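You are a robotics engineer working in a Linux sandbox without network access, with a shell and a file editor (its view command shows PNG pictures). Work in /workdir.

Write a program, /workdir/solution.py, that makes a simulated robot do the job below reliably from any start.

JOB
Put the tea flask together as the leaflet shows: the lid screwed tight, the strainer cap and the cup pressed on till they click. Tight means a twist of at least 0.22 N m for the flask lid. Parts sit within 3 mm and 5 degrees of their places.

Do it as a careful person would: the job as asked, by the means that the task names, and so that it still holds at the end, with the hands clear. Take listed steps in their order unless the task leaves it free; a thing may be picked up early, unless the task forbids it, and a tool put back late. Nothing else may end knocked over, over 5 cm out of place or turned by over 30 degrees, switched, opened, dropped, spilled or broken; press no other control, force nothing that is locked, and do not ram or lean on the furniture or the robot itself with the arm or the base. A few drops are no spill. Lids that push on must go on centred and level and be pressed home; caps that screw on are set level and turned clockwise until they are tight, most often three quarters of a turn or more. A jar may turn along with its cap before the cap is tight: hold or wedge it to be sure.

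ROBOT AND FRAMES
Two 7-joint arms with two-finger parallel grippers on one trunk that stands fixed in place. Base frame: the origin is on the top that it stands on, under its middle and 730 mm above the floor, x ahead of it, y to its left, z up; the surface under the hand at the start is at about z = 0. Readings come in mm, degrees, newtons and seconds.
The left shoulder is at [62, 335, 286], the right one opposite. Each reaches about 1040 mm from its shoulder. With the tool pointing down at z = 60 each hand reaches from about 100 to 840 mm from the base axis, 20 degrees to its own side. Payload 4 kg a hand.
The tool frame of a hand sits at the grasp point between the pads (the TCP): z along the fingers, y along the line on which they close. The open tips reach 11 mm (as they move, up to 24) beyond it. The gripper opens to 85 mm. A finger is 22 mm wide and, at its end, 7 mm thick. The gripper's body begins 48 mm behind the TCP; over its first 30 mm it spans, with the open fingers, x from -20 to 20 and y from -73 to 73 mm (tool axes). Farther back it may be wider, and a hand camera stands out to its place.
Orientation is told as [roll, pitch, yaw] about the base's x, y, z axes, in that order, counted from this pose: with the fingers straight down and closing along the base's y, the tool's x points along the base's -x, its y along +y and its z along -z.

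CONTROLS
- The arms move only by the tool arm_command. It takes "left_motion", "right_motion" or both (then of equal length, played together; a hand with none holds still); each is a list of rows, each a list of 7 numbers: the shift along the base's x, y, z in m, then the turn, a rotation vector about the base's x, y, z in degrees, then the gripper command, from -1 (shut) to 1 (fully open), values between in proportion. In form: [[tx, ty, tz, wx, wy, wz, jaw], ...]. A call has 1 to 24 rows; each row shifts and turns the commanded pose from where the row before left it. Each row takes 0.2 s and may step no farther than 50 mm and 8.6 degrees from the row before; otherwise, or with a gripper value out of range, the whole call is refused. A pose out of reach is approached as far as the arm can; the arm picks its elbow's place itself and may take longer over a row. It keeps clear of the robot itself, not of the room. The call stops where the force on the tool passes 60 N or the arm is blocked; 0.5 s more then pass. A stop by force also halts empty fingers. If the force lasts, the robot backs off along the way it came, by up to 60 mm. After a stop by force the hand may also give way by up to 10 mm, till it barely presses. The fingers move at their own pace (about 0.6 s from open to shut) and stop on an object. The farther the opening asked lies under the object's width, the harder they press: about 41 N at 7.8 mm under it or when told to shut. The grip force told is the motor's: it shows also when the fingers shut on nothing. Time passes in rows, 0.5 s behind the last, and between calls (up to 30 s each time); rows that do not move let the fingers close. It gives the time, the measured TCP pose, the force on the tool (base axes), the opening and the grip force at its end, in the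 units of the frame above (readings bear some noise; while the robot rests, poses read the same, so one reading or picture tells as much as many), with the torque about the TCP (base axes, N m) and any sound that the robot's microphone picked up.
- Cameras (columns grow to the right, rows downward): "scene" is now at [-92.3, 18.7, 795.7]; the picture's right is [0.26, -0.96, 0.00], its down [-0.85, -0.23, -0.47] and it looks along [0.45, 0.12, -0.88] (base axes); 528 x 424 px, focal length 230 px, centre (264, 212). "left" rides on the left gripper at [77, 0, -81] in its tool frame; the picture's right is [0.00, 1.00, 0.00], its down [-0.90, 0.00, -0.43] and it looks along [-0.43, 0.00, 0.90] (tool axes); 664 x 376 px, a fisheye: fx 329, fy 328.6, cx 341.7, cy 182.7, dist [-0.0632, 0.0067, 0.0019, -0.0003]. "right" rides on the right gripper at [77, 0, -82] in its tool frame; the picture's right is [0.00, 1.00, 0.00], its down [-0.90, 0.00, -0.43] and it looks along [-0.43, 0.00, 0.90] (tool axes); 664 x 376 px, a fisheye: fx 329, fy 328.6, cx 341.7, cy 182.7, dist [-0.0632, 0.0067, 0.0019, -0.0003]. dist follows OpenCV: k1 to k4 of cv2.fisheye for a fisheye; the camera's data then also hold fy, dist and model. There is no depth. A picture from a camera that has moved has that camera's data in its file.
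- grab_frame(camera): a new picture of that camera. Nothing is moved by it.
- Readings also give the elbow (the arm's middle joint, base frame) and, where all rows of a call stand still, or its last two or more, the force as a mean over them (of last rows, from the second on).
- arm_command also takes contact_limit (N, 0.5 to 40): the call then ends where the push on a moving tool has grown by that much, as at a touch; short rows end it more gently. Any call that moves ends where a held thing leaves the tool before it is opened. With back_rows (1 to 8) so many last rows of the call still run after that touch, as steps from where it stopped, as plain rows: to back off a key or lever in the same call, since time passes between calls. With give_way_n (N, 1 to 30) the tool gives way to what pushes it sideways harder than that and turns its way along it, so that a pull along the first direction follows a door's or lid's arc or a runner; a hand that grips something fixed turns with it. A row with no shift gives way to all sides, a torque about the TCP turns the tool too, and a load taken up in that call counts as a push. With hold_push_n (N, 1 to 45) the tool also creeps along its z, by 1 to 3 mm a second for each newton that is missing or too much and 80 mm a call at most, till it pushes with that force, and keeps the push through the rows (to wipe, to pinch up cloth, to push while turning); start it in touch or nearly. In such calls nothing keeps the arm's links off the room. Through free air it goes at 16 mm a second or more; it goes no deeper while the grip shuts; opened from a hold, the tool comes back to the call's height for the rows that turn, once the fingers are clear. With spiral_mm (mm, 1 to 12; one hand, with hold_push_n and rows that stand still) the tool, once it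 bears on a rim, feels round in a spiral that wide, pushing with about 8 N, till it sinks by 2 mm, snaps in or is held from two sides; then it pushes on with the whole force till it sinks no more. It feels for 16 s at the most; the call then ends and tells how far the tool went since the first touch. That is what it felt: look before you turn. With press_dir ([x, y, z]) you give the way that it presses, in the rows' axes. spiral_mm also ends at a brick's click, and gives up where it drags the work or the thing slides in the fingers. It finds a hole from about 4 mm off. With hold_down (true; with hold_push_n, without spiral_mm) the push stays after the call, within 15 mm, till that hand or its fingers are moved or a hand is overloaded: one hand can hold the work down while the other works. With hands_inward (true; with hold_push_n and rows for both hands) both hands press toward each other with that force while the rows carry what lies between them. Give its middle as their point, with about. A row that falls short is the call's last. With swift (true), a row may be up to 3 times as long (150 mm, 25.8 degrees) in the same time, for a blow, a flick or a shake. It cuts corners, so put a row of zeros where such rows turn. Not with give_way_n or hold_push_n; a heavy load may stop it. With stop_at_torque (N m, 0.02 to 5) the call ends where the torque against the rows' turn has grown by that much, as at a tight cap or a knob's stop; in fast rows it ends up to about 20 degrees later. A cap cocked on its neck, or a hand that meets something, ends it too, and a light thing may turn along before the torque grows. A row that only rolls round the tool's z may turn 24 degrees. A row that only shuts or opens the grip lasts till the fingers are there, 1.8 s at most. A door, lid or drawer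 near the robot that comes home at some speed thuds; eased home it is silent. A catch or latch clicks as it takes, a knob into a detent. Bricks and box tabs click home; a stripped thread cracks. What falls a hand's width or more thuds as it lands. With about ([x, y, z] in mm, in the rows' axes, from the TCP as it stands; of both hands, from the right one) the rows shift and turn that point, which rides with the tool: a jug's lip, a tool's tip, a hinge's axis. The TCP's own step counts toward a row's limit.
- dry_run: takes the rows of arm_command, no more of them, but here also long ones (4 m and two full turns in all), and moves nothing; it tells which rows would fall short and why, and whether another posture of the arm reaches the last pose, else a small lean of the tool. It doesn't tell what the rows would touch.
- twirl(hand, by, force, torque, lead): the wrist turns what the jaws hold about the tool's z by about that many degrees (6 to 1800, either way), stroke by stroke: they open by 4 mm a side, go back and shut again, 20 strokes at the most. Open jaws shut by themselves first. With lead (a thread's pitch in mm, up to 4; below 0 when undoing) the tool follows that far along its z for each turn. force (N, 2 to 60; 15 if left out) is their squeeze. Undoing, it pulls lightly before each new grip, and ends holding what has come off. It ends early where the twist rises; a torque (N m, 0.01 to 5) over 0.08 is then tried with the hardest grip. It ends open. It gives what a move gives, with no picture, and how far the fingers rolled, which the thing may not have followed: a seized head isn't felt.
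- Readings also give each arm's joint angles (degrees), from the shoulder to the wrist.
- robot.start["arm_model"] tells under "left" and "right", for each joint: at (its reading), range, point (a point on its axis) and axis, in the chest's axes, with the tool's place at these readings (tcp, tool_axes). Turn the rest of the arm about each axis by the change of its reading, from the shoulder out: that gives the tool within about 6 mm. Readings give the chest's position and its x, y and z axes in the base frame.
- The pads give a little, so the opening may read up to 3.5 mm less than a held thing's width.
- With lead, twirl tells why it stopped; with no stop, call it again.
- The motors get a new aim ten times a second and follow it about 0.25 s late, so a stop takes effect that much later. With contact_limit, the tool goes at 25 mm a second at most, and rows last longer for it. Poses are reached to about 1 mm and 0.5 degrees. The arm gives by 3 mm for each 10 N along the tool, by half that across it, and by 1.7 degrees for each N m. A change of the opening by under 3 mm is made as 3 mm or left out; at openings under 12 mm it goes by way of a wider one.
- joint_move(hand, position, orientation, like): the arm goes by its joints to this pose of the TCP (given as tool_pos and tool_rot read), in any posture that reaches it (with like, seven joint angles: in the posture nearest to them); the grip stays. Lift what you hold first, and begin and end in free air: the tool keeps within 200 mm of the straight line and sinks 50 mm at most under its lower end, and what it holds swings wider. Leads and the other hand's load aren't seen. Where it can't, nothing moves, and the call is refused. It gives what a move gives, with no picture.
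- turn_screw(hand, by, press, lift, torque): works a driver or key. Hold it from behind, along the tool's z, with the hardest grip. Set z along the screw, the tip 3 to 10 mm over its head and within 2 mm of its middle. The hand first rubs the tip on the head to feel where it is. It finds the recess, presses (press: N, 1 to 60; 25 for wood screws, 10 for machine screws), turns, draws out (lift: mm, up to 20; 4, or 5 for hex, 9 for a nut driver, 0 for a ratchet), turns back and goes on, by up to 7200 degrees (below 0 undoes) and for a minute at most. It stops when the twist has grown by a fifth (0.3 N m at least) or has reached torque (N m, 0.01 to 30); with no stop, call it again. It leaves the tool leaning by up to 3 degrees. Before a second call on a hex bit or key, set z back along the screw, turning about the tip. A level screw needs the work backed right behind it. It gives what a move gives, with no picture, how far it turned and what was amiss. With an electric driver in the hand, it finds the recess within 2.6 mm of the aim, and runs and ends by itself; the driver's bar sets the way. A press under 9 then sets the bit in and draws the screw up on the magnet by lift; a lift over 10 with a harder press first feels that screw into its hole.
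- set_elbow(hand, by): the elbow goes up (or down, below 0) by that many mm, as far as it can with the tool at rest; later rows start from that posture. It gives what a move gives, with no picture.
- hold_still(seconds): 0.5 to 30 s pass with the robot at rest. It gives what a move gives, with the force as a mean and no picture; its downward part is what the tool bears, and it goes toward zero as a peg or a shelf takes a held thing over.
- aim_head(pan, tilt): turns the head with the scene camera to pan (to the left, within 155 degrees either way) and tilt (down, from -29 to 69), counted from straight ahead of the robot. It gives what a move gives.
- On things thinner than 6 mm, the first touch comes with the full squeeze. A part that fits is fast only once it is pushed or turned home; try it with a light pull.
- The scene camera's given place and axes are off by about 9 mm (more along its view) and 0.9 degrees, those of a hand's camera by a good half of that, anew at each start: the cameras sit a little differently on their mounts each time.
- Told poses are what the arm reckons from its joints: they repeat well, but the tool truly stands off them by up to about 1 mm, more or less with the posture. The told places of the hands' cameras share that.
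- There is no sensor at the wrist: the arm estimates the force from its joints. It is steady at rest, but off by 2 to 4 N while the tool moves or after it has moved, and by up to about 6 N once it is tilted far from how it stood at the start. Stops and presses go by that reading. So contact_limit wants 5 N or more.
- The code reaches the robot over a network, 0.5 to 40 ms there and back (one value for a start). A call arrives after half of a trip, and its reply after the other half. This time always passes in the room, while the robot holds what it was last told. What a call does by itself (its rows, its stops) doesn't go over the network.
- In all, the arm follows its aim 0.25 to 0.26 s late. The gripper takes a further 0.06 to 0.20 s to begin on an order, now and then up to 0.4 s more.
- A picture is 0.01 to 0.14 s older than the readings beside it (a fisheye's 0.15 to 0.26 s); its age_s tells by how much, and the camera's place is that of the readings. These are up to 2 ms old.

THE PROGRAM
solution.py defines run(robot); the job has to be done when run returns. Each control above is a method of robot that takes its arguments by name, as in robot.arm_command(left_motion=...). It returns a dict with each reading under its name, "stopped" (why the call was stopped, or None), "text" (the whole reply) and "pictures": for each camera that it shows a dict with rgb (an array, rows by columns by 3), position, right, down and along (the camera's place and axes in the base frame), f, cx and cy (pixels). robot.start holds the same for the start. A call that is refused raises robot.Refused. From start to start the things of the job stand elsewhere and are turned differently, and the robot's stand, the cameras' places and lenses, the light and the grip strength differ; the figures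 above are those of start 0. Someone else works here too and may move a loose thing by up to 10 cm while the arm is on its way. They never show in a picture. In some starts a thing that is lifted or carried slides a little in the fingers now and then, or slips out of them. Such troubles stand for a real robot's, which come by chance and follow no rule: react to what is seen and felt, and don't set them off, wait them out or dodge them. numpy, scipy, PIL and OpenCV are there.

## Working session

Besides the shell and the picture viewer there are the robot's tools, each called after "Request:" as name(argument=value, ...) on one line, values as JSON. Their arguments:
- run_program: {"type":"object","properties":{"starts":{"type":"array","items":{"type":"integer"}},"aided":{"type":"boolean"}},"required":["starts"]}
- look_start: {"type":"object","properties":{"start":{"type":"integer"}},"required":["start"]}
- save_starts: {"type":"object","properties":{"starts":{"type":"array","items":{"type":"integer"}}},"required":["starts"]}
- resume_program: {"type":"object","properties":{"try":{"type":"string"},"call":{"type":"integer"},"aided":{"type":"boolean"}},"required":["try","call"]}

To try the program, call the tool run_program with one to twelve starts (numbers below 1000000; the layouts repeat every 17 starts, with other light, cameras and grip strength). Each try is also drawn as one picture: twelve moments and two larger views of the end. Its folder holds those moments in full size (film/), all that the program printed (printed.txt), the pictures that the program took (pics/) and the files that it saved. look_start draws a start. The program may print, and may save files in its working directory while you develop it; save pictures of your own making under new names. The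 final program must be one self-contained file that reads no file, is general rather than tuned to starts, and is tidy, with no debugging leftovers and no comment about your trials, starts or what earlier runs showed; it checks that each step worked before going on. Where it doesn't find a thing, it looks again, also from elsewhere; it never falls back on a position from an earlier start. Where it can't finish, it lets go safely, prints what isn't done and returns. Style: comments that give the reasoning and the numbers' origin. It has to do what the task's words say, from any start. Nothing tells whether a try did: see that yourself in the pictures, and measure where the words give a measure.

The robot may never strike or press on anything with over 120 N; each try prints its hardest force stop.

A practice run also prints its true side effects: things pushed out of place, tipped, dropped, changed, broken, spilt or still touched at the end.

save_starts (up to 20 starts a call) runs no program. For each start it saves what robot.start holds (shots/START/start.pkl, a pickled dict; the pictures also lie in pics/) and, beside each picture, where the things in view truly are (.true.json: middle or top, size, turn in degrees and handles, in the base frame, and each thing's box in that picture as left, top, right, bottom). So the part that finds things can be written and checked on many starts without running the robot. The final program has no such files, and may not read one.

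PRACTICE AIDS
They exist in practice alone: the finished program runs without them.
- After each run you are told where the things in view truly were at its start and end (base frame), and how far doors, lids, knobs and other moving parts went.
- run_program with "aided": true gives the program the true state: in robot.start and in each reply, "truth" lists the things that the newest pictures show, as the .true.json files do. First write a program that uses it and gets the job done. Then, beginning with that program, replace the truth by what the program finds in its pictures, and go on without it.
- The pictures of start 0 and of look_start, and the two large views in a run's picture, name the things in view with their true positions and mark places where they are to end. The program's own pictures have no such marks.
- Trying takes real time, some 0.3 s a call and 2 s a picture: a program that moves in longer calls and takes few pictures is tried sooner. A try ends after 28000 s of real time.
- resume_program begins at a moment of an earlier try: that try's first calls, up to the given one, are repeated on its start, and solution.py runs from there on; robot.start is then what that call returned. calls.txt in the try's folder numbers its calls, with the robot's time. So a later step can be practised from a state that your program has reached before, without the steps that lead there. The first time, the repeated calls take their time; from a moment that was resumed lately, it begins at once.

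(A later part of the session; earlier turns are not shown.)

```bash
cd /workdir/dev && ls -la && cat mk.sh && cat m1_head.py m2_arm.py
```

```text
total 264
drwxr-xr-x 2 agent agent  4096 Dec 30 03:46 .
drwxr-xr-x 8 agent agent  4096 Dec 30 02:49 ..
-rw-r--r-- 1 agent agent  5479 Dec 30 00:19 aided_eyes.py
-rw-r--r-- 1 agent agent 13356 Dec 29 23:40 aided_job.py
-rw-r--r-- 1 agent agent  3754 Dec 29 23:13 base.py
-rw-r--r-- 1 agent agent  1410 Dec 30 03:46 bl.py
-rw-r--r-- 1 agent agent  1467 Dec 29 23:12 cam.py
-rw-r--r-- 1 agent agent   711 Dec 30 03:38 crop.py
-rw-r--r-- 1 agent agent   948 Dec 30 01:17 data.py
-rw-r--r-- 1 agent agent  1022 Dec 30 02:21 drop.py
-rw-r--r-- 1 agent agent   320 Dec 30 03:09 ed.py
-rw-r--r-- 1 agent agent  1116 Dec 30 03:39 fdata.py
-rw-r--r-- 1 agent agent   913 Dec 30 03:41 ffit.py
-rw-r--r-- 1 agent agent   865 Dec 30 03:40 fov.py
-rw-r--r-- 1 agent agent  1442 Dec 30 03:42 ftest.py
-rw-r--r-- 1 agent agent  5081 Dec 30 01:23 geo.py
-rw-r--r-- 1 agent agent  4245 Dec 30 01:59 logger.py
-rw-r--r-- 1 agent agent  2914 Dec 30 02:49 m1_head.py
-rw-r--r-- 1 agent agent 12809 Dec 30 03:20 m2_arm.py
-rw-r--r-- 1 agent agent 16338 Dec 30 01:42 m3_old.py
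-rw-r--r-- 1 agent agent 22151 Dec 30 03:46 m3_vision.py
-rw-r--r-- 1 agent agent  5635 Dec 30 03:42 m3b_fallen.py
-rw-r--r-- 1 agent agent  5770 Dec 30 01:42 m4_old.py
-rw-r--r-- 1 agent agent  8051 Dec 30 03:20 m4_room.py
-rw-r--r-- 1 agent agent 25350 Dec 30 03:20 m5_job.py
-rw-r--r-- 1 agent agent 13287 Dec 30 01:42 m5_old.py
-rw-r--r-- 1 agent agent   153 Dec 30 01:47 mk.sh
-rw-r--r-- 1 agent agent   137 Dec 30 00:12 mk_aided.sh
-rw-r--r-- 1 agent agent  1065 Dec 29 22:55 mont.py
-rw-r--r-- 1 agent agent  2169 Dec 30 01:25 mounts.pkl
-rw-r--r-- 1 agent agent  1729 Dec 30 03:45 occ.py
-rw-r--r-- 1 agent agent   649 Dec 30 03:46 ov.py
-rw-r--r-- 1 agent agent   779 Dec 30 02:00 show.py
-rw-r--r-- 1 agent agent   469 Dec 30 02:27 sum.sh
-rw-r--r-- 1 agent agent   963 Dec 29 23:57 t1.py
-rw-r--r-- 1 agent agent  1592 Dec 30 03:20 topple.py
-rw-r--r-- 1 agent agent   787 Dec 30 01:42 vis.py
cd /workdir; cat dev/m1_head.py dev/m2_arm.py dev/m3_vision.py dev/m4_room.py dev/m5_job.py dev/logger.py $1 > solution.py; python3 -c "import solution"
"""Puts the tea flask together in the leaflet's order: ring, strainer, cap, lid, cup.

Every part is a body of revolution of known size, so it is found, measured and checked by
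laying its circles over the hand cameras' pictures. One hand fetches a part and lowers it on
to the flask by feel. While it tightens the lid it also presses down, so that the table's
friction holds the flask against more than the twist asked for.
Lengths are in mm, angles in degrees and forces in N, all in the base frame.
"""
from collections import namedtuple
from itertools import product

import cv2
import numpy as np
from scipy import ndimage
from scipy.optimize import least_squares
from scipy.spatial import cKDTree
from scipy.spatial.transform import Rotation

UP = np.array([0.0, 0.0, 1.0])


class Trouble(Exception):
    """A step did not work; the text says what was seen or felt."""


class Slipped(Trouble):
    """A part has left the fingers."""


class Lost(Trouble):
    """A part is not to be found, so trying again is no use."""


def wrap(angle):
    return (angle + 180.0) % 360.0 - 180.0


def heading(angle):
    """The level unit vector at that angle from the base's x."""
    return np.array([np.cos(np.radians(angle)), np.sin(np.radians(angle)), 0.0])


# ------------------------------------------------------------------------------------------
# The parts
# ------------------------------------------------------------------------------------------
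# Sizes are the parts' own, measured on them; heights count from a part's foot.
#   radius, height: its outline
#   width:  what the jaws close on (the strainer's flange, the cap's knob, else the wall)
#   waist:  its width half way up, where a fallen one is taken
#   tips:   how high the fingertips end: 2 over the table, 1.5 over the cap's disc, and on the
#           others low enough to leave the pads a hold if the part slides by 10
#   entry:  the height of its foot where it first meets the flask if it is off centre
#   on:     under this height it has gone on and may be let go: ring and strainer stop short as
#           the fingertips meet the flask, and like the cup they drop the rest of the way
#   seat:   the height of its foot where it rests once centred, before any press or turn
#   home:   the height of its foot when it is fitted
Part = namedtuple("Part", "name radius height width waist tips entry on seat home")
FLASK = Part("flask", 26.5, 148.0, 52.0, 52.0, None, None, None, None, None)
RING = Part("seal ring", 27.0, 10.0, 54.0, 54.0, 2.0, 148.0, 138.0, 120.0, 120.0)
STRAINER = Part("strainer", 21.0, 65.0, 42.0, 35.2, 46.0, 148.0, 111.0, 93.0, 93.0)
CAP = Part("strainer cap", 19.5, 21.0, 16.0, 16.0, 9.7, 158.0, 163.0, 154.3, 153.0)
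LID = Part("lid", 25.5, 53.0, 51.2, 51.2, 28.0, 158.0, 142.0, 138.0, 130.0)
CUP = Part("cup", 29.5, 40.0, 59.0, 59.0, 14.0, 183.0, 172.0, 148.2, 147.0)
ORDER = (RING, STRAINER, CAP, LID, CUP)


# ------------------------------------------------------------------------------------------
# The arms
# ------------------------------------------------------------------------------------------
# A pose is [x, y, z, yaw, pitch]: the TCP, the turn about the vertical and the lean about the
# closing line, which so stays level. Yaw is counted on past 360 as the wrist winds up.
UPPER_ARM, FOREARM, HAND_LENGTH = 420.8, 314.4, 309.5    # from robot.start["arm_model"]
# The joints' ranges, less some degrees for the elbow's place, which the robot picks itself.
# An elbow bent by 25 degrees leaves the arm 17 short of its full stretch.
JOINT_LOW = np.array([-165.0, -115.0, -160.0, 25.0, -160.0, -110.0, -160.0])
JOINT_HIGH = np.array([165.0, 115.0, 160.0, 143.0, 160.0, 110.0, 160.0])
FINGERS_DOWN = np.diag([-1.0, 1.0, -1.0])
Posture = namedtuple("Posture", "elbow wrist joints reachable")


def tool_axes(poses):
    """The tool's x, y and z as columns, for one pose or many."""
    return Rotation.from_euler("ZY", poses[..., 3:5], degrees=True).as_matrix() @ FINGERS_DOWN


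def tip_reach(opening):
    """How far the tips stand beyond the TCP: they swing on 57 mm links from 11 to 24."""
    return 11.0 + 0.93 * (np.sqrt(57.0 ** 2 - (opening / 2 - 5.2) ** 2) - 43.0)


def hand_balls(opening):
    """The hand as balls [x, y, z, radius] in tool axes, measured with the other hand's camera."""
    half, tip, knuckle = opening / 2, tip_reach(opening), 47.0 + 0.15 * opening
    finger = [(5, half + 6, tip - 7, 7), (5, half + 7, tip - 21, 8), (7, half + 19, tip - 47, 14),
              (6, knuckle, -55, 14), (6, knuckle, -78, 14)]
    balls = [(i * x, j * y, z, r) for x, y, z, r in finger for i in (-1, 1) for j in (-1, 1)]
    balls += [(0, -16, -72, 25), (0, 16, -72, 25), (-44, 0, -102, 28),    # palm, box at the back
              (82, 0, -98, 24), (52, 0, -114, 15), (58, -26, -160, 27), (58, 26, -160, 27)]  # cameras
    balls += [(0, 0, z, 43) for z in range(-115, -320, -40)]              # wrist
    return np.array(balls, float)


def between(start, end, step, turn):
    """Poses from just after start to end, at most step mm and turn degrees apart."""
    change = end - start
    count = max(np.linalg.norm(change[:3]) / step, np.linalg.norm(change[3:]) / turn, 1.0)
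    return np.linspace(start, end, int(np.ceil(count)) + 1)[1:]


def backed(poses, by):
    """The same poses drawn back along the tool's axis."""
    moved = np.array(poses, float)
    moved[..., :3] -= by * tool_axes(moved)[..., 2]
    return moved


class Arm:
    """One arm: its readings, its commanded pose, and what it could reach."""

    def __init__(self, link, side):
        self.link, self.side = link, side
        self.sign = 1.0 if side == "left" else -1.0
        self.shoulder = np.array([60.0, 330.0 * self.sign, 286.0])
        self.opening = self.reading("width")
        self.load = None
        self.adopt_measured_pose()

    def reading(self, name):
        return np.array(self.link.reply[f"{self.side}_{name}"], float)

    def measured(self):
        turn = Rotation.from_euler("xyz", self.reading("tool_rot"), degrees=True).as_matrix()
        return self.reading("tool_pos"), turn @ FINGERS_DOWN

    def adopt_measured_pose(self):
        """After a stop the robot goes on from where the tool is, so this account does too."""
        position, self.axes = self.measured()
        _, pitch, yaw = self.reading("tool_rot")
        wound = self.easy_yaw(position) - self.sign * self.reading("joint angles")[6]
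        self.pose = np.array([*position, wound + wrap(yaw - wound), pitch])

    def easy_yaw(self, point):
        """The yaw that leaves the last joint in mid range: the camera on the far side."""
        return 180.0 + np.degrees(np.arctan2(point[1] - self.shoulder[1], point[0] - self.shoulder[0]))

    def aloft(self):
        """A pose high over the present one, drawn in or out to where the arm is at ease."""
        out = self.pose[:2] - self.shoulder[:2]
        out *= np.clip(np.linalg.norm(out), 260.0, 480.0) / np.linalg.norm(out)
        easy = self.easy_yaw(self.pose)
        return np.array([*(self.shoulder[:2] + out), 400.0, np.clip(self.pose[3], easy - 110.0, easy + 110.0), 0.0])

    def posture(self, poses):
        """How the arm stands at these poses, with the elbow at its highest and the upper arm unrolled."""
        def unit(vectors):
            return vectors / (np.linalg.norm(vectors, axis=-1, keepdims=True) + 1e-9)

        axes = tool_axes(poses)
        wrist = poses[:, :3] - HAND_LENGTH * axes[:, :, 2]
        span = np.linalg.norm(wrist - self.shoulder, axis=1, keepdims=True)
        along = (wrist - self.shoulder) / span
        hinge = unit(np.cross(UP, along))
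        ahead = (UPPER_ARM ** 2 - FOREARM ** 2 + span ** 2) / (2 * span)
        rise = np.sqrt(np.maximum(UPPER_ARM ** 2 - ahead ** 2, 0.0))
        elbow = self.shoulder + ahead * along + rise * np.cross(along, hinge)
        upper, fore = unit(elbow - self.shoulder), unit(wrist - elbow)
        # The three wrist joints are the z-y-z angles from the forearm to the tool.
        turn = np.stack([np.cross(hinge, fore), hinge, fore], axis=1) @ (axes * [-1, -1, 1])
        bearing = np.arctan2(along[:, 1], along[:, 0])
        joints = np.degrees(np.stack([
            -self.sign * bearing, np.arcsin(np.cross(upper, hinge)[:, 2]), 0 * bearing,
            np.arccos(np.clip(np.sum(upper * fore, axis=1), -1, 1)),
            self.sign * np.arctan2(turn[:, 1, 2], turn[:, 0, 2]), np.arccos(np.clip(turn[:, 2, 2], -1, 1)),
            self.sign * np.arctan2(turn[:, 2, 1], -turn[:, 2, 0])], axis=1))
        winding = poses[:, 3] - np.degrees(bearing) - 180.0
        reachable = np.all((joints > JOINT_LOW) & (joints < JOINT_HIGH), axis=1)
        return Posture(elbow, wrist, joints, reachable & (np.abs(winding) < 170.0))

    def balls(self, poses, opening):
        """Hand, load and links at these poses: centres (poses x balls x 3) and radii."""
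        hand = hand_balls(opening)
        if self.load is not None:
            hand = np.vstack([hand, self.load.balls()])
        centres = poses[:, None, :3] + hand[:, :3] @ tool_axes(poses).transpose(0, 2, 1)
        elbow, wrist = self.posture(poses)[:2]
        links = [wrist + share * (elbow - wrist) for share in np.linspace(0.2, 1, 5)]
        links += [elbow + share * (self.shoulder - elbow) for share in (0.2, 0.4, 0.6)]
        return (np.concatenate([centres, np.stack(links, axis=1)], axis=1),
                np.append(hand[:, 3], [50.0] * len(links)))

    def rows(self, poses):
        rows, position, axes = [], self.pose[:3], self.axes
        jaw = float(np.clip(self.opening / 42.5 - 1.0, -1.0, 1.0))
        for pose, turned in zip(poses, tool_axes(poses)):
            turn = Rotation.from_matrix(turned @ axes.T).as_rotvec(degrees=True)
            rows.append([*((pose[:3] - position) / 1000.0).tolist(), *turn.tolist(), jaw])
            position, axes = pose[:3], turned
        return rows

    def follow(self, poses, **options):
        """Runs through the poses; returns why it stopped early, or None."""
        for first in range(0, len(poses), 24):
            batch = poses[first:first + 24]
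            reply = self.link.call("arm_command", **{f"{self.side}_motion": self.rows(batch)}, **options)
            self.pose, self.axes = batch[-1].copy(), tool_axes(batch[-1])
            if reply["stopped"]:
                self.adopt_measured_pose()
                if self.load is not None and "left the tool" in reply["stopped"]:
                    raise Slipped(f"the {self.load.part.name} slipped out of the fingers")
                return reply["stopped"]
        return None

    def move(self, *stations, step=45.0, turn=8.0, roughly=False):
        """Goes through free air along straight legs, and checks that it has arrived.

        The robot stops short of poses too near to itself; for a picture, roughly there will do.
        """
        legs = zip((self.pose, *stations), stations)
        stopped = self.follow(np.vstack([between(start, end, step, turn) for start, end in legs]))
        for _ in range(2):
            position, axes = self.measured()
            miss = np.linalg.norm(position - stations[-1][:3])
            skew = np.degrees(Rotation.from_matrix(axes @ tool_axes(stations[-1]).T).magnitude())
            if miss < 2.5 and skew < 1.5:     # poses are reached to about 1 mm and 0.5 degrees
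                return
            self.adopt_measured_pose()
            if "left the tool" not in (stopped or "") and (stopped or miss > 20.0):
                break       # while a thing just let go of still touches, leaving it stops a call too
            stopped = self.follow(between(self.pose, stations[-1], step, turn))
        self.adopt_measured_pose()
        if stopped or not roughly or miss > 80.0:
            raise Trouble(f"the {self.side} hand stayed {miss:.0f} mm short of a pose ({stopped})")

    def raise_elbow(self):
        """The elbow drifts outward over many moves, while routes are planned with it on top."""
        if np.linalg.norm(self.posture(self.pose[None]).elbow[0] - self.reading("elbow")) > 100.0:
            self.link.call("set_elbow", hand=self.side, by=200)

    def unroll(self):
        """Comes back to the same pose by the joints, in the posture that routes are planned with."""
        self.link.call("joint_move", hand=self.side, position=self.reading("tool_pos").tolist(),
                       orientation=self.reading("tool_rot").tolist(),
                       like=self.posture(self.pose[None]).joints[0].tolist())
        self.adopt_measured_pose()

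    def shifted(self, by, yaw=0.0):
        return self.pose + np.array([*by, yaw, 0.0])

    def grip(self, opening):
        self.opening = opening
        self.follow(self.pose[None])
        return float(self.reading("width"))

    def push(self, force, turn=0.0, **options):
        """Pushes along the tool's axis with that force, at rest or while turning."""
        poses = between(self.pose, self.shifted([0, 0, 0], turn), 5.0, 8.0 if abs(turn) > 20.0 else 2.0)
        return self.follow(poses if turn else np.repeat(poses, 5, axis=0), hold_push_n=force, **options)

    def back_off(self, by):
        """After pushing, the commanded pose lies deeper than this account has it, until in free air."""
        self.follow(between(self.pose, backed(self.pose, by), 15.0, 8.0))
        self.adopt_measured_pose()

    def feel(self, end, limit=6.0):
        """Goes towards end and tells whether something was touched on the way.

        At 1.5 a row the arm runs on by 2 after a touch, which adds only 6 N.
        """
        aim = end.copy()
        touched = self.follow(between(self.pose, end, 1.5, 2.0), contact_limit=limit) is not None
        if touched and np.allclose(aim[:2], self.pose[:2], atol=2.0):
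            self.pose[[0, 1, 3, 4]], self.axes = aim[[0, 1, 3, 4]], tool_axes(aim)  # still on its line
        return touched


class Link:
    """The robot's controls, keeping the latest readings and all that was heard."""

    def __init__(self, robot):
        self.robot, self.reply, self.sounds = robot, robot.start, []

    def call(self, control, **arguments):
        try:
            reply = getattr(self.robot, control)(**arguments)
        except self.robot.Refused as refusal:
            raise Trouble(f"{control} was refused: {refusal}") from None
        if "left_tool_pos" in reply:
            self.reply = reply
        self.sounds += [line for line in reply["text"].splitlines() if line.startswith("heard")]
        return reply

    def clicked(self):
        return any("snap" in sound or "click" in sound for sound in self.sounds)


class Load:
    """A part in the jaws: its foot's middle and its axis, in tool axes."""

    def __init__(self, part, foot, axis):
        self.part, self.foot, self.axis = part, foot, axis
        self.origin = None     # where it stood, and the yaw it was taken with
        self.bias = None       # by how much the hand's camera sees the foot off its true place

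    def balls(self):
        heights = np.linspace(0.0, self.part.height, 3)
        return np.array([[*(self.foot + height * self.axis), self.part.radius] for height in heights])

    def corners(self):
        return np.array([self.foot + height * self.axis + (self.part.radius + 1.0) * heading(angle)
                         for height in (-3.0, self.part.height) for angle in range(0, 360, 20)])

    def upright_pose(self, foot, yaw):
        """The pose that stands the part upright with its foot at that point."""
        pose = np.array([0.0, 0.0, 0.0, yaw, np.degrees(np.arctan2(self.axis[0], -self.axis[2]))])
        pose[:3] = foot - tool_axes(pose) @ self.foot
        return pose
```

```bash
cd /workdir/dev && cat m3_vision.py
```

```text
# ------------------------------------------------------------------------------------------
# Seeing
# ------------------------------------------------------------------------------------------
# Pictures are read in three channels: lightness, red over green, and blue over green. Only
# steps across an edge are used, so a camera's colour cast and brightness drop out.
#   mix:    the step that the edge makes from outside to inside, in these channels
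#   signed: whether its sign is known (bare metal is glaring white from one side, grey from another)
#   faint:  the slope per pixel at which it counts half
Look = namedtuple("Look", "mix signed faint")
ORANGE = Look((0.0, 1.0, 0.0), True, 0.05)
NOT_ORANGE = Look((0.0, -1.0, 0.0), True, 0.05)
TEAL = Look((0.0, -1.0, 0.0), True, 0.035)
NOT_TEAL = Look((0.0, 1.0, 0.0), True, 0.035)
GLASS = Look((-0.1, -1.0, 0.0), True, 0.015)
DARK = Look((-1.0, 0.0, 0.0), True, 0.04)
METAL = Look((1.0, 0.0, 0.0), False, 0.02)
# A round wall shows its arc towards the camera at the height near, and the other at far.
Edge = namedtuple("Edge", "radius near far look")
EDGES = {       # fitted to pictures of the parts
    FLASK: [Edge(27.3, 19.6, None, TEAL), Edge(25.6, 29.9, None, NOT_TEAL),
            Edge(26.1, 117.6, None, GLASS), Edge(21.1, None, 146.3, GLASS)],
    RING: [Edge(26.8, 0.4, 9.9, ORANGE), Edge(22.2, 8.9, 1.7, NOT_ORANGE)],
    STRAINER: [Edge(14.6, 63.9, 63.9, DARK), Edge(21.1, 65.0, 65.0, METAL), Edge(17.6, 4.7, None, METAL)],
    CAP: [Edge(19.1, 3.9, 7.7, DARK), Edge(8.0, None, 20.2, DARK)],
    LID: [Edge(23.8, 53.0, 53.0, METAL), Edge(25.5, -0.9, None, METAL)],
    CUP: [Edge(28.5, 0.1, 39.0, TEAL)],
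}


FITTED_EDGES = {        # what still shows of a part once it is on the flask
    RING: [Edge(26.8, 0.4, 9.9, ORANGE)],
    STRAINER: EDGES[STRAINER][:2],
    CAP: EDGES[CAP],
    LID: EDGES[LID][:1],
    CUP: EDGES[CUP],
}


def flask_edges(top, height):
    """The flask's edges when top is the last part on it: its teal foot, the ring's rim and that part."""
    extra = EDGES[FLASK][3] if top is RING else Edge(26.8, RING.home + 0.4, None, ORANGE)
    return [*EDGES[FLASK][:2], extra,
            *(edge._replace(near=edge.near and edge.near + height, far=edge.far and edge.far + height)
              for edge in FITTED_EDGES[top])]


class Mount:
    """How a hand's camera truly sits: a shift and a turn off its told place, in its own axes."""

    def __init__(self):
        self.error = np.zeros(6)
        self.spread = np.diag([4.5, 4.5, 7.0, *np.radians([0.5] * 3)]) ** 2     # the stated errors

    def learn(self, change, spread):
        """Some doubt is always kept, as the arm's own error changes with its posture."""
        self.error = self.error + change
        self.spread = spread + np.diag([0.1] * 3 + [np.radians(0.02)] * 3) ** 2

    def doubt(self):
        """How far off a thing may appear, half a metre away and 40 degrees off the camera's axis."""
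        slopes = np.hstack([np.eye(3), np.cross([320.0, 0.0, 380.0], np.eye(3)).T])
        across = np.array([[0.76, 0.0, -0.64], [0.0, 1.0, 0.0]]) @ slopes
        return np.sqrt(np.trace(across @ self.spread @ across.T))


class View:
    """One picture of a hand's camera."""

    def __init__(self, picture, mount):
        self.lens, self.mount = picture, mount
        self.told = np.column_stack([picture["right"], picture["down"], picture["along"]])
        colours = cv2.GaussianBlur(picture["rgb"].astype(np.float32), (0, 0), 0.7)
        red, green, blue = np.moveaxis(np.log(colours + 30.0), -1, 0)   # the 30 damps dark grain
        self.channels = np.dstack([(red + green + blue) / 3, red - green, blue - green])
        rows, columns = np.indices(red.shape)
        self.free = (np.hypot(columns - picture["cx"], rows - picture["cy"]) < 315).astype(np.uint8)
        self.free[:3] = self.free[-3:] = 0

    def hide(self, corners):
        """Leaves out what lies behind a convex thing that rides on the hand."""
        cv2.fillConvexPoly(self.free, cv2.convexHull(self.project(corners).astype(np.int32)), 0)

    @property
    def eye(self):
        return self.lens["position"] + self.told @ self.mount.error[:3]

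    def nearness(self, x, y):
        """How much this view counts for a place: far out, things are small and flattened."""
        return 1.0 / (1.0 + (np.hypot(x - self.eye[0], y - self.eye[1]) / 400.0) ** 4)

    def project(self, points):
        """Pixels of these points, by OpenCV's fisheye model."""
        axes = self.told @ Rotation.from_rotvec(self.mount.error[3:]).as_matrix()
        x, y, z = np.moveaxis((points - self.eye) @ axes, -1, 0)
        off = np.hypot(x, y) + 1e-9
        angle = np.minimum(np.arctan2(off, z), 1.5)
        scale = angle * np.polyval([*self.lens["dist"][::-1], 1.0], angle * angle) / off
        return np.stack([self.lens["f"] * x * scale + self.lens["cx"],
                         self.lens["fy"] * y * scale + self.lens["cy"]], axis=-1)

    def sample(self, pixels, layer=None):
        """The channels, or another layer, at a table of pixels, and whether each is in free view."""
        pixels, layer = pixels.astype(np.float32), self.channels if layer is None else layer
        return (cv2.remap(layer, pixels, None, cv2.INTER_LINEAR, borderMode=cv2.BORDER_REPLICATE),
                cv2.remap(self.free, pixels, None, cv2.INTER_NEAREST) > 0)


def finger_corners(opening):
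    """Both fingers' pads and links as convex sets of corners, in tool axes."""
    half, tip = opening / 2, tip_reach(opening)
    pad = [(half - 1, tip + 1), (half + 9, tip + 1), (half + 16, tip - 38), (half - 1, tip - 38)]
    link = [(half + 2, tip - 34), (half + 30, tip - 34), (66, -56), (6, -56)]
    return [np.array([(x, side * y, z) for x in (-depth, depth) for y, z in outline])
            for outline, depth in ((pad, 12.0), (link, 19.0)) for side in (-1, 1)]


def outline(edges, foot, axis, eye):
    """Points on the edges as the eye sees them, from the foot; tangents, outward ways, edge numbers."""
    towards = eye - foot - (eye - foot) @ axis * axis
    distance = np.linalg.norm(towards)
    towards, aside = towards / distance, np.cross(axis, towards) / distance
    found = []
    for number, edge in enumerate(edges):
        graze = np.arccos(min(1.0, edge.radius / distance))
        for angle in np.linspace(-np.pi, np.pi, int(2.4 * edge.radius), endpoint=False):
            height = edge.near if abs(angle) < graze else edge.far
            out = np.cos(angle) * towards + np.sin(angle) * aside
            if height is not None:
                found.append((edge.radius * out + height * axis, np.cross(axis, out), out, [number] * 3))
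    points, tangents, outward, numbers = np.moveaxis(np.array(found), 1, 0)
    return points, tangents, outward, numbers[:, 0].astype(int)


def trace(view, edges, foot, axis, reach):
    """Looks for the edges up to reach pixels from where they are expected.

    Returns the points in free view, their normals in the picture, how far out along these each
    edge was found, and how distinct it is, from 0 to 1.
    """
    points, tangents, outward, numbers = outline(edges, foot, axis, view.eye)
    pixels = view.project(foot + points)
    along = view.project(foot + points + tangents) - pixels
    along /= np.linalg.norm(along, axis=1, keepdims=True)
    normals = along[:, ::-1] * [1, -1]
    normals *= np.sign(np.sum(normals * (view.project(foot + points + outward) - pixels), axis=1))[:, None]
    offsets = np.arange(-reach - 1.0, reach + 1.1, 0.5)
    across = pixels[:, None] + offsets[:, None] * normals[:, None]
    profiles, free = zip(*(view.sample(across + shift * along[:, None]) for shift in (-1.0, 0.0, 1.0)))
    looks = [edges[number].look for number in numbers]
    signal = np.einsum("nok,nk->no", np.mean(profiles, axis=0), [look.mix for look in looks])
    slope = (signal[:, :-2] - signal[:, 2:]) / np.array([[look.faint] for look in looks])
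    slope = np.where([[look.signed] for look in looks], np.maximum(slope, 0.0), np.abs(slope))
    before, middle, after = slope[:, :-2], slope[:, 1:-1], slope[:, 2:]
    peaks = np.where((middle > before) & (middle >= after), middle, 0.0)
    best = np.argmax(np.sqrt(peaks) * np.exp(-0.5 * (offsets[2:-2] / reach) ** 2), axis=1)
    pick = np.arange(len(points)), best
    bend = np.minimum(before[pick] - 2 * middle[pick] + after[pick], -1e-6)
    found = offsets[2:-2][best] + np.clip(0.25 * (before[pick] - after[pick]) / bend, -0.25, 0.25)
    seen = free[1][:, len(offsets) // 2]
    return points[seen], normals[seen], found[seen], (peaks[pick] ** 2 / (1 + peaks[pick] ** 2))[seen]


GRID = 2.0      # mm between the places tried in a search


def match_map(view, edges, corner, shape):
    """How well the edges show, from 0 to 1, were the part's foot at each place of a level grid.

    The picture is laid flat at each edge's height, where the edge is a true circle. A slope
    counts for a place if it crosses the circle squarely and in the right colour, and against
    it if it runs otherwise, so that print and clutter average out to nothing.
    """
    rim = int(32.0 / GRID)
    xs, ys = (corner[i] + GRID * np.arange(-rim, shape[i] + rim) for i in (0, 1))
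    xs, ys = np.meshgrid(xs, ys, indexing="ij")
    planes = {}

    def slopes(height, look):
        if height not in planes:
            flat, free = view.sample(view.project(np.dstack([xs, ys, 0 * xs + corner[2] + height])))
            flat = cv2.GaussianBlur(flat, (0, 0), 0.7)
            planes[height] = np.gradient(flat, axis=(0, 1)), free
        (by_x, by_y), free = planes[height]
        mix = np.float32(look.mix) / look.faint
        dx, dy = by_x @ mix, by_y @ mix
        energy = dx * dx + dy * dy
        stray = (by_x[..., 2] ** 2 + by_y[..., 2] ** 2) if look.mix[1] <= 0 else 0.0
        if look.mix[0] and not look.mix[1]:
            stray = stray + by_x[..., 1] ** 2 + by_y[..., 1] ** 2
        return dx, dy, energy + np.float32(stray) / look.faint ** 2, free

    inner = np.s_[rim:-rim, rim:-rim]
    to_x, to_y = (view.eye[0] - xs[inner]).astype(np.float32), (view.eye[1] - ys[inner]).astype(np.float32)
    total, seen, count = (np.zeros(shape, np.float32) for _ in range(3))
    for edge in edges:
        layers = {height: slopes(height, edge.look) for height in {edge.near, edge.far} - {None}}
        for angle in np.arange(0.0, 360.0, 18.0):
            cos, sin = heading(angle)[:2].tolist()
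            i, j = rim + round(edge.radius * cos / GRID), rim + round(edge.radius * sin / GRID)
            facing = to_x * cos + to_y * sin > edge.radius
            for height, (dx, dy, energy, free) in layers.items():
                at = np.s_[i:i + shape[0], j:j + shape[1]]
                used = (facing & (height == edge.near)) | (~facing & (height == edge.far))
                inward = -(dx[at] * cos + dy[at] * sin)
                if edge.look.signed:
                    inward = np.maximum(inward, 0.0)
                match = np.maximum((2 * inward * inward - energy[at]) / (energy[at] + 1.0), -0.5)
                total += match * (used & free[at])
                seen += used & free[at]
                count += used
    return total / np.maximum(count, 1.0), seen / np.maximum(count, 1.0)


Fit = namedtuple("Fit", "foot axis centre weight share")


def settle(view, edges, foot, axis=UP, frame=np.eye(3), slack=(8.0, 8.0, 8.0, 1e-3), reaches=(4.0, 2.5, 1.5)):
    """Shifts and tips a part till its edges lie on the picture's.

    Slack is how far it may be off along the frame's three axes, and in degrees about the second.
    The result holds the middle of the edges found, how firmly the picture fixes that point (the
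    inverse of its covariance), and the share of the edges in view that fit to within a pixel.
    """
    state = np.zeros(5)       # the shift, the tilt, and by how many pixels blur swells the outline
    firm = np.diag(np.array([*slack, 0.3]) ** -2.0)
    pivot = foot + axis * max(edge.far or edge.near for edge in edges)     # about where the jaws hold
    fit = Fit(foot, axis, foot, np.zeros((3, 3)), 0.0)
    for reach in reaches:
        points, normals, found, strength = trace(view, edges, fit.foot, fit.axis, reach)
        if strength.sum() < 6.0:
            return fit._replace(share=0.0)
        points, found = fit.foot + points, found - state[4]
        nudges = [*frame.T, np.cross(np.radians(frame[:, 1]), points - pivot)]
        moves = [view.project(points + nudge) - view.project(points) for nudge in nudges]
        slopes = np.column_stack([*np.sum(normals * moves, axis=2), np.ones(len(points))])
        step = np.zeros(5)
        for tolerance in np.geomspace(reach, max(0.5, reach / 3), 5):
            weights = strength / (1 + ((found - slopes @ step) / tolerance) ** 2) ** 2 / 0.5 ** 2
            normal = slopes.T @ (weights[:, None] * slopes) + firm
            step = np.linalg.solve(normal, slopes.T @ (weights * found) - firm @ state)
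        state = state + step
        turn = Rotation.from_rotvec(state[3] * frame[:, 1], degrees=True)
        fit = Fit(pivot + frame @ state[:3] + turn.apply(foot - pivot), turn.apply(axis),
                  np.average(points, axis=0, weights=weights) + frame @ step[:3],
                  frame @ np.linalg.inv(np.linalg.inv(normal)[:3, :3]) @ frame.T,
                  np.mean(strength * (np.abs(found - slopes @ step) < 1.0)))
    return fit


def join(sightings, foot, firmness):
    """The one place that explains a hand's fits from several poses, if its camera is let shift.

    Firmness is what is known of the place beforehand. Returns the place, the mount's change and
    new spread, and each fit's squared miss in units of its own scatter.
    """
    normal, pull, rows = np.zeros((9, 9)), np.zeros(9), []
    normal[:3, :3], normal[3:, 3:] = firmness, np.linalg.inv(sightings[0][0].mount.spread)
    for view, fit in sightings:
        ray = fit.centre - view.eye
        slopes = np.hstack([np.eye(3), -view.told, np.cross(ray, view.told.T).T])
        # The arm's own error varies from pose to pose, and blur blunts what size tells of distance.
        weight = np.linalg.inv(np.linalg.inv(fit.weight) + np.outer(ray, ray) * 0.008 ** 2
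                               + np.eye(3) * (0.2 ** 2 + ray @ ray * 0.0012 ** 2))
        normal += slopes.T @ weight @ slopes
        pull += slopes.T @ weight @ (fit.foot - foot)
        rows.append((slopes, weight, fit.foot - foot))
    spread = np.linalg.inv(normal)
    change = spread @ pull
    misses = [(seen - slopes @ change) @ weight @ (seen - slopes @ change) for slopes, weight, seen in rows]
    strain = change[3:] @ np.linalg.solve(sightings[0][0].mount.spread, change[3:])
    return foot + change[:3], change[3:], spread[3:, 3:], np.array(misses) + strain / (len(rows) + 2)


def blemish(view, part, foot):
    """How far a lid's or cup's top is from a plain disc; a glass, or one upside down, shows a rim."""
    offsets = np.arange(6.0, 33.0)[:, None, None] * [heading(angle) for angle in range(0, 360, 12)]
    offsets *= part.radius / LID.radius
    light = view.sample(view.project(foot + part.height * UP + offsets))[0][..., 0]
    face = (offsets[:14] + UP).reshape(-1, 3)
    rough = np.std(light[:14].ravel() - face @ np.linalg.lstsq(face, light[:14].ravel(), rcond=None)[0])
    rim = np.minimum(light[11:14].mean(axis=0), light[24:].mean(axis=0)) - light[15:23].min(axis=0)
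    return rough + 0.2 * max(np.median(rim) - 0.05, 0.0)


Sighting = namedtuple("Sighting", "foot fits proof change spread")
LEVEL = np.diag([1e-6, 1e-6, 0.3 ** -2])        # of a thing on the table the height is known
ALOFT = np.diag([1e-6, 1e-6, 10.0 ** -2])       # of one on the flask it is to be found


def measure(edges, views, guess, firmness):
    """Where a part stands, near guess, by those of one hand's views that agree on it.

    Its proof is the share of the edges that fit, over all views that should show them.
    """
    reach = int((5.0 + 2.0 * views[0].mount.doubt()) / GRID)
    corner = guess - GRID * np.array([reach, reach, 0])
    fits, chances = [], 0.2
    for view in views:
        match, seen = match_map(view, edges, corner, (2 * reach + 1, 2 * reach + 1))
        if seen[reach, reach] > 0.4:
            chances += view.nearness(*guess[:2])
            peak = corner + GRID * np.array([*divmod(match.argmax(), len(match)), 0])
            first = max(4.0, round(5.0 * view.lens["f"] / np.linalg.norm(peak - view.eye)))   # it is good to 5 mm
            fit = max((settle(view, edges, peak, reaches=(first, 4.0, 2.5, 1.5)), settle(view, edges, guess)),
                      key=lambda fit: fit.share)
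            if fit.share > 0.25:
                fits.append((view, fit))
    while fits:
        foot, change, spread, misses = join(fits, guess, firmness)
        if misses.max() < 14.0:
            proof = sum(fit.share * view.nearness(*guess[:2]) for view, fit in fits) / chances
            return Sighting(foot, fits, proof, change, spread)
        del fits[np.argmax(misses)]
    return Sighting(guess, [], 0.0, None, None)


def search(edges, views, around, reach):
    """Likely places of a part's foot, level with around and within reach of it; the likeliest first."""
    xs, ys = (around[i] + np.arange(-reach, reach + 1.0, GRID) for i in (0, 1))
    total, chances = np.zeros((2, len(xs), len(ys)))
    for view in views:
        i, j = (np.flatnonzero(np.abs(line - view.eye[k]) < 560.0) for k, line in enumerate((xs, ys)))
        if len(i) and len(j):
            match, seen = match_map(view, edges, (xs[i[0]], ys[j[0]], around[2]), (len(i), len(j)))
            size = 2 * max(1, round(view.mount.doubt() / GRID)) + 1
            match = cv2.dilate(match, cv2.getStructuringElement(cv2.MORPH_ELLIPSE, (size, size)))
            nearness = view.nearness(xs[i, None], ys[None, j])
            total[np.ix_(i, j)] += nearness * match
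            chances[np.ix_(i, j)] += nearness * seen
    votes = cv2.GaussianBlur(total / (chances + 0.7), (0, 0), 1.0)
    i, j = np.nonzero((votes == ndimage.maximum_filter(votes, 15)) & (votes > 0.05))
    return [np.array([xs[i[k]], ys[j[k]], around[2]]) for k in np.argsort(-votes[i, j])]


def footprints(views, around, reach):
    """Where something stands round a place: the cells 30 over the table that no view sees bare table through."""
    span = np.arange(-reach, reach + 1.0, 10.0)
    cells = np.dstack([*np.meshgrid(around[0] + span, around[1] + span), np.full((len(span),) * 2, 30.0)])
    seen, bare = np.zeros((2, len(span), len(span)))
    for view in views:
        slope = np.linalg.norm(np.gradient(cv2.GaussianBlur(view.channels, (0, 0), 1.0), axis=(0, 1)), axis=(0, 3))
        plain = cv2.distanceTransform((slope < 0.03).astype(np.uint8), cv2.DIST_L2, 3)
        plain, free = view.sample(view.project(cells), plain)
        seen += free
        bare += free & (plain * np.linalg.norm(cells - view.eye, axis=-1) / view.lens["f"] > 10.0)
    return cells[(seen >= 2) & (bare == 0)][:, :2]


class Eyes:
    """The hands' cameras. Each part seen from several sides also teaches how the camera sits."""

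    def __init__(self, link):
        self.link = link
        self.mounts = {"left": Mount(), "right": Mount()}

    def look(self, arm):
        self.link.call("hold_still", seconds=0.5)     # a fisheye's picture is up to 0.26 s old
        picture = self.link.call("grab_frame", camera=arm.side)["pictures"][arm.side]
        position, axes = arm.measured()
        view = View(picture, self.mounts[arm.side])
        for corners in finger_corners(arm.reading("width")):
            view.hide(position + corners @ axes.T)
        return view

    def find(self, edges, views, around, reach, taken=(), firmness=LEVEL):
        """The foot of the thing with these edges, or None; places taken by others are passed over."""
        hands = [[view for view in views if view.mount is mount] for mount in self.mounts.values()]
        guesses = [guess for guess in (around, *search(edges, views, around, reach))
                   if all(np.linalg.norm((guess - place)[:2]) > 38.0 for place in taken)]
        sightings = [measure(edges, own, guess, firmness) for guess in guesses[:8] for own in hands if own]
        sightings = [sighting for sighting in sightings if len(sighting.fits) >= min(len(views), 2)]
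        if edges is EDGES[LID] and len(views) > 1:      # the lid's blemish is about 0.01, others' over 0.03
            sightings = [sighting for sighting in sightings
                         if min(blemish(view, fit.foot) for view, fit in sighting.fits) < 0.022]
        best = max(sightings, key=lambda sighting: sighting.proof, default=None)
        if best is None or best.proof < 0.25:
            return None
        if len(best.fits) > 1:
            best.fits[0][0].mount.learn(best.change, best.spread)
        return best.foot

    def follow_load(self, arm, view):
        """Updates where the load sits in the jaws, and hides it in the view.

        The first picture, taken before the part is lifted, fixes how its true place looks to
        this camera. Later ones show by how much it has slid along its axis since.
        """
        load, (position, axes) = arm.load, arm.measured()
        first = load.bias is None
        foot, axis = position + axes @ (load.foot + (0.0 if first else load.bias)), axes @ load.axis
        way, slack = (axes[:, 0], (3.0, 1.0, 0.4, 1e-3)) if first else (axis, (0.1, 0.3, 3.0, 1e-3))
        fits = [settle(view, EDGES[load.part], foot + slide * way, axis, axes, slack)
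                for slide in np.arange(-14.0, 15.0, 2.0)]
        fit = max(fits, key=lambda fit: fit.share - 0.004 * np.linalg.norm(fit.foot - foot))
        shift = (fit.foot - foot) @ axes if fit.share > 0.5 else np.zeros(3)
        if first:
            pushed = shift * [abs(shift[0]) > 2.0, 0, 0]      # more than the camera errs: it was moved
            load.foot, load.bias = load.foot + pushed, shift - pushed
        else:
            load.foot = load.foot + load.axis * (shift @ load.axis)
        view.hide(position + load.corners() @ axes.T)
```

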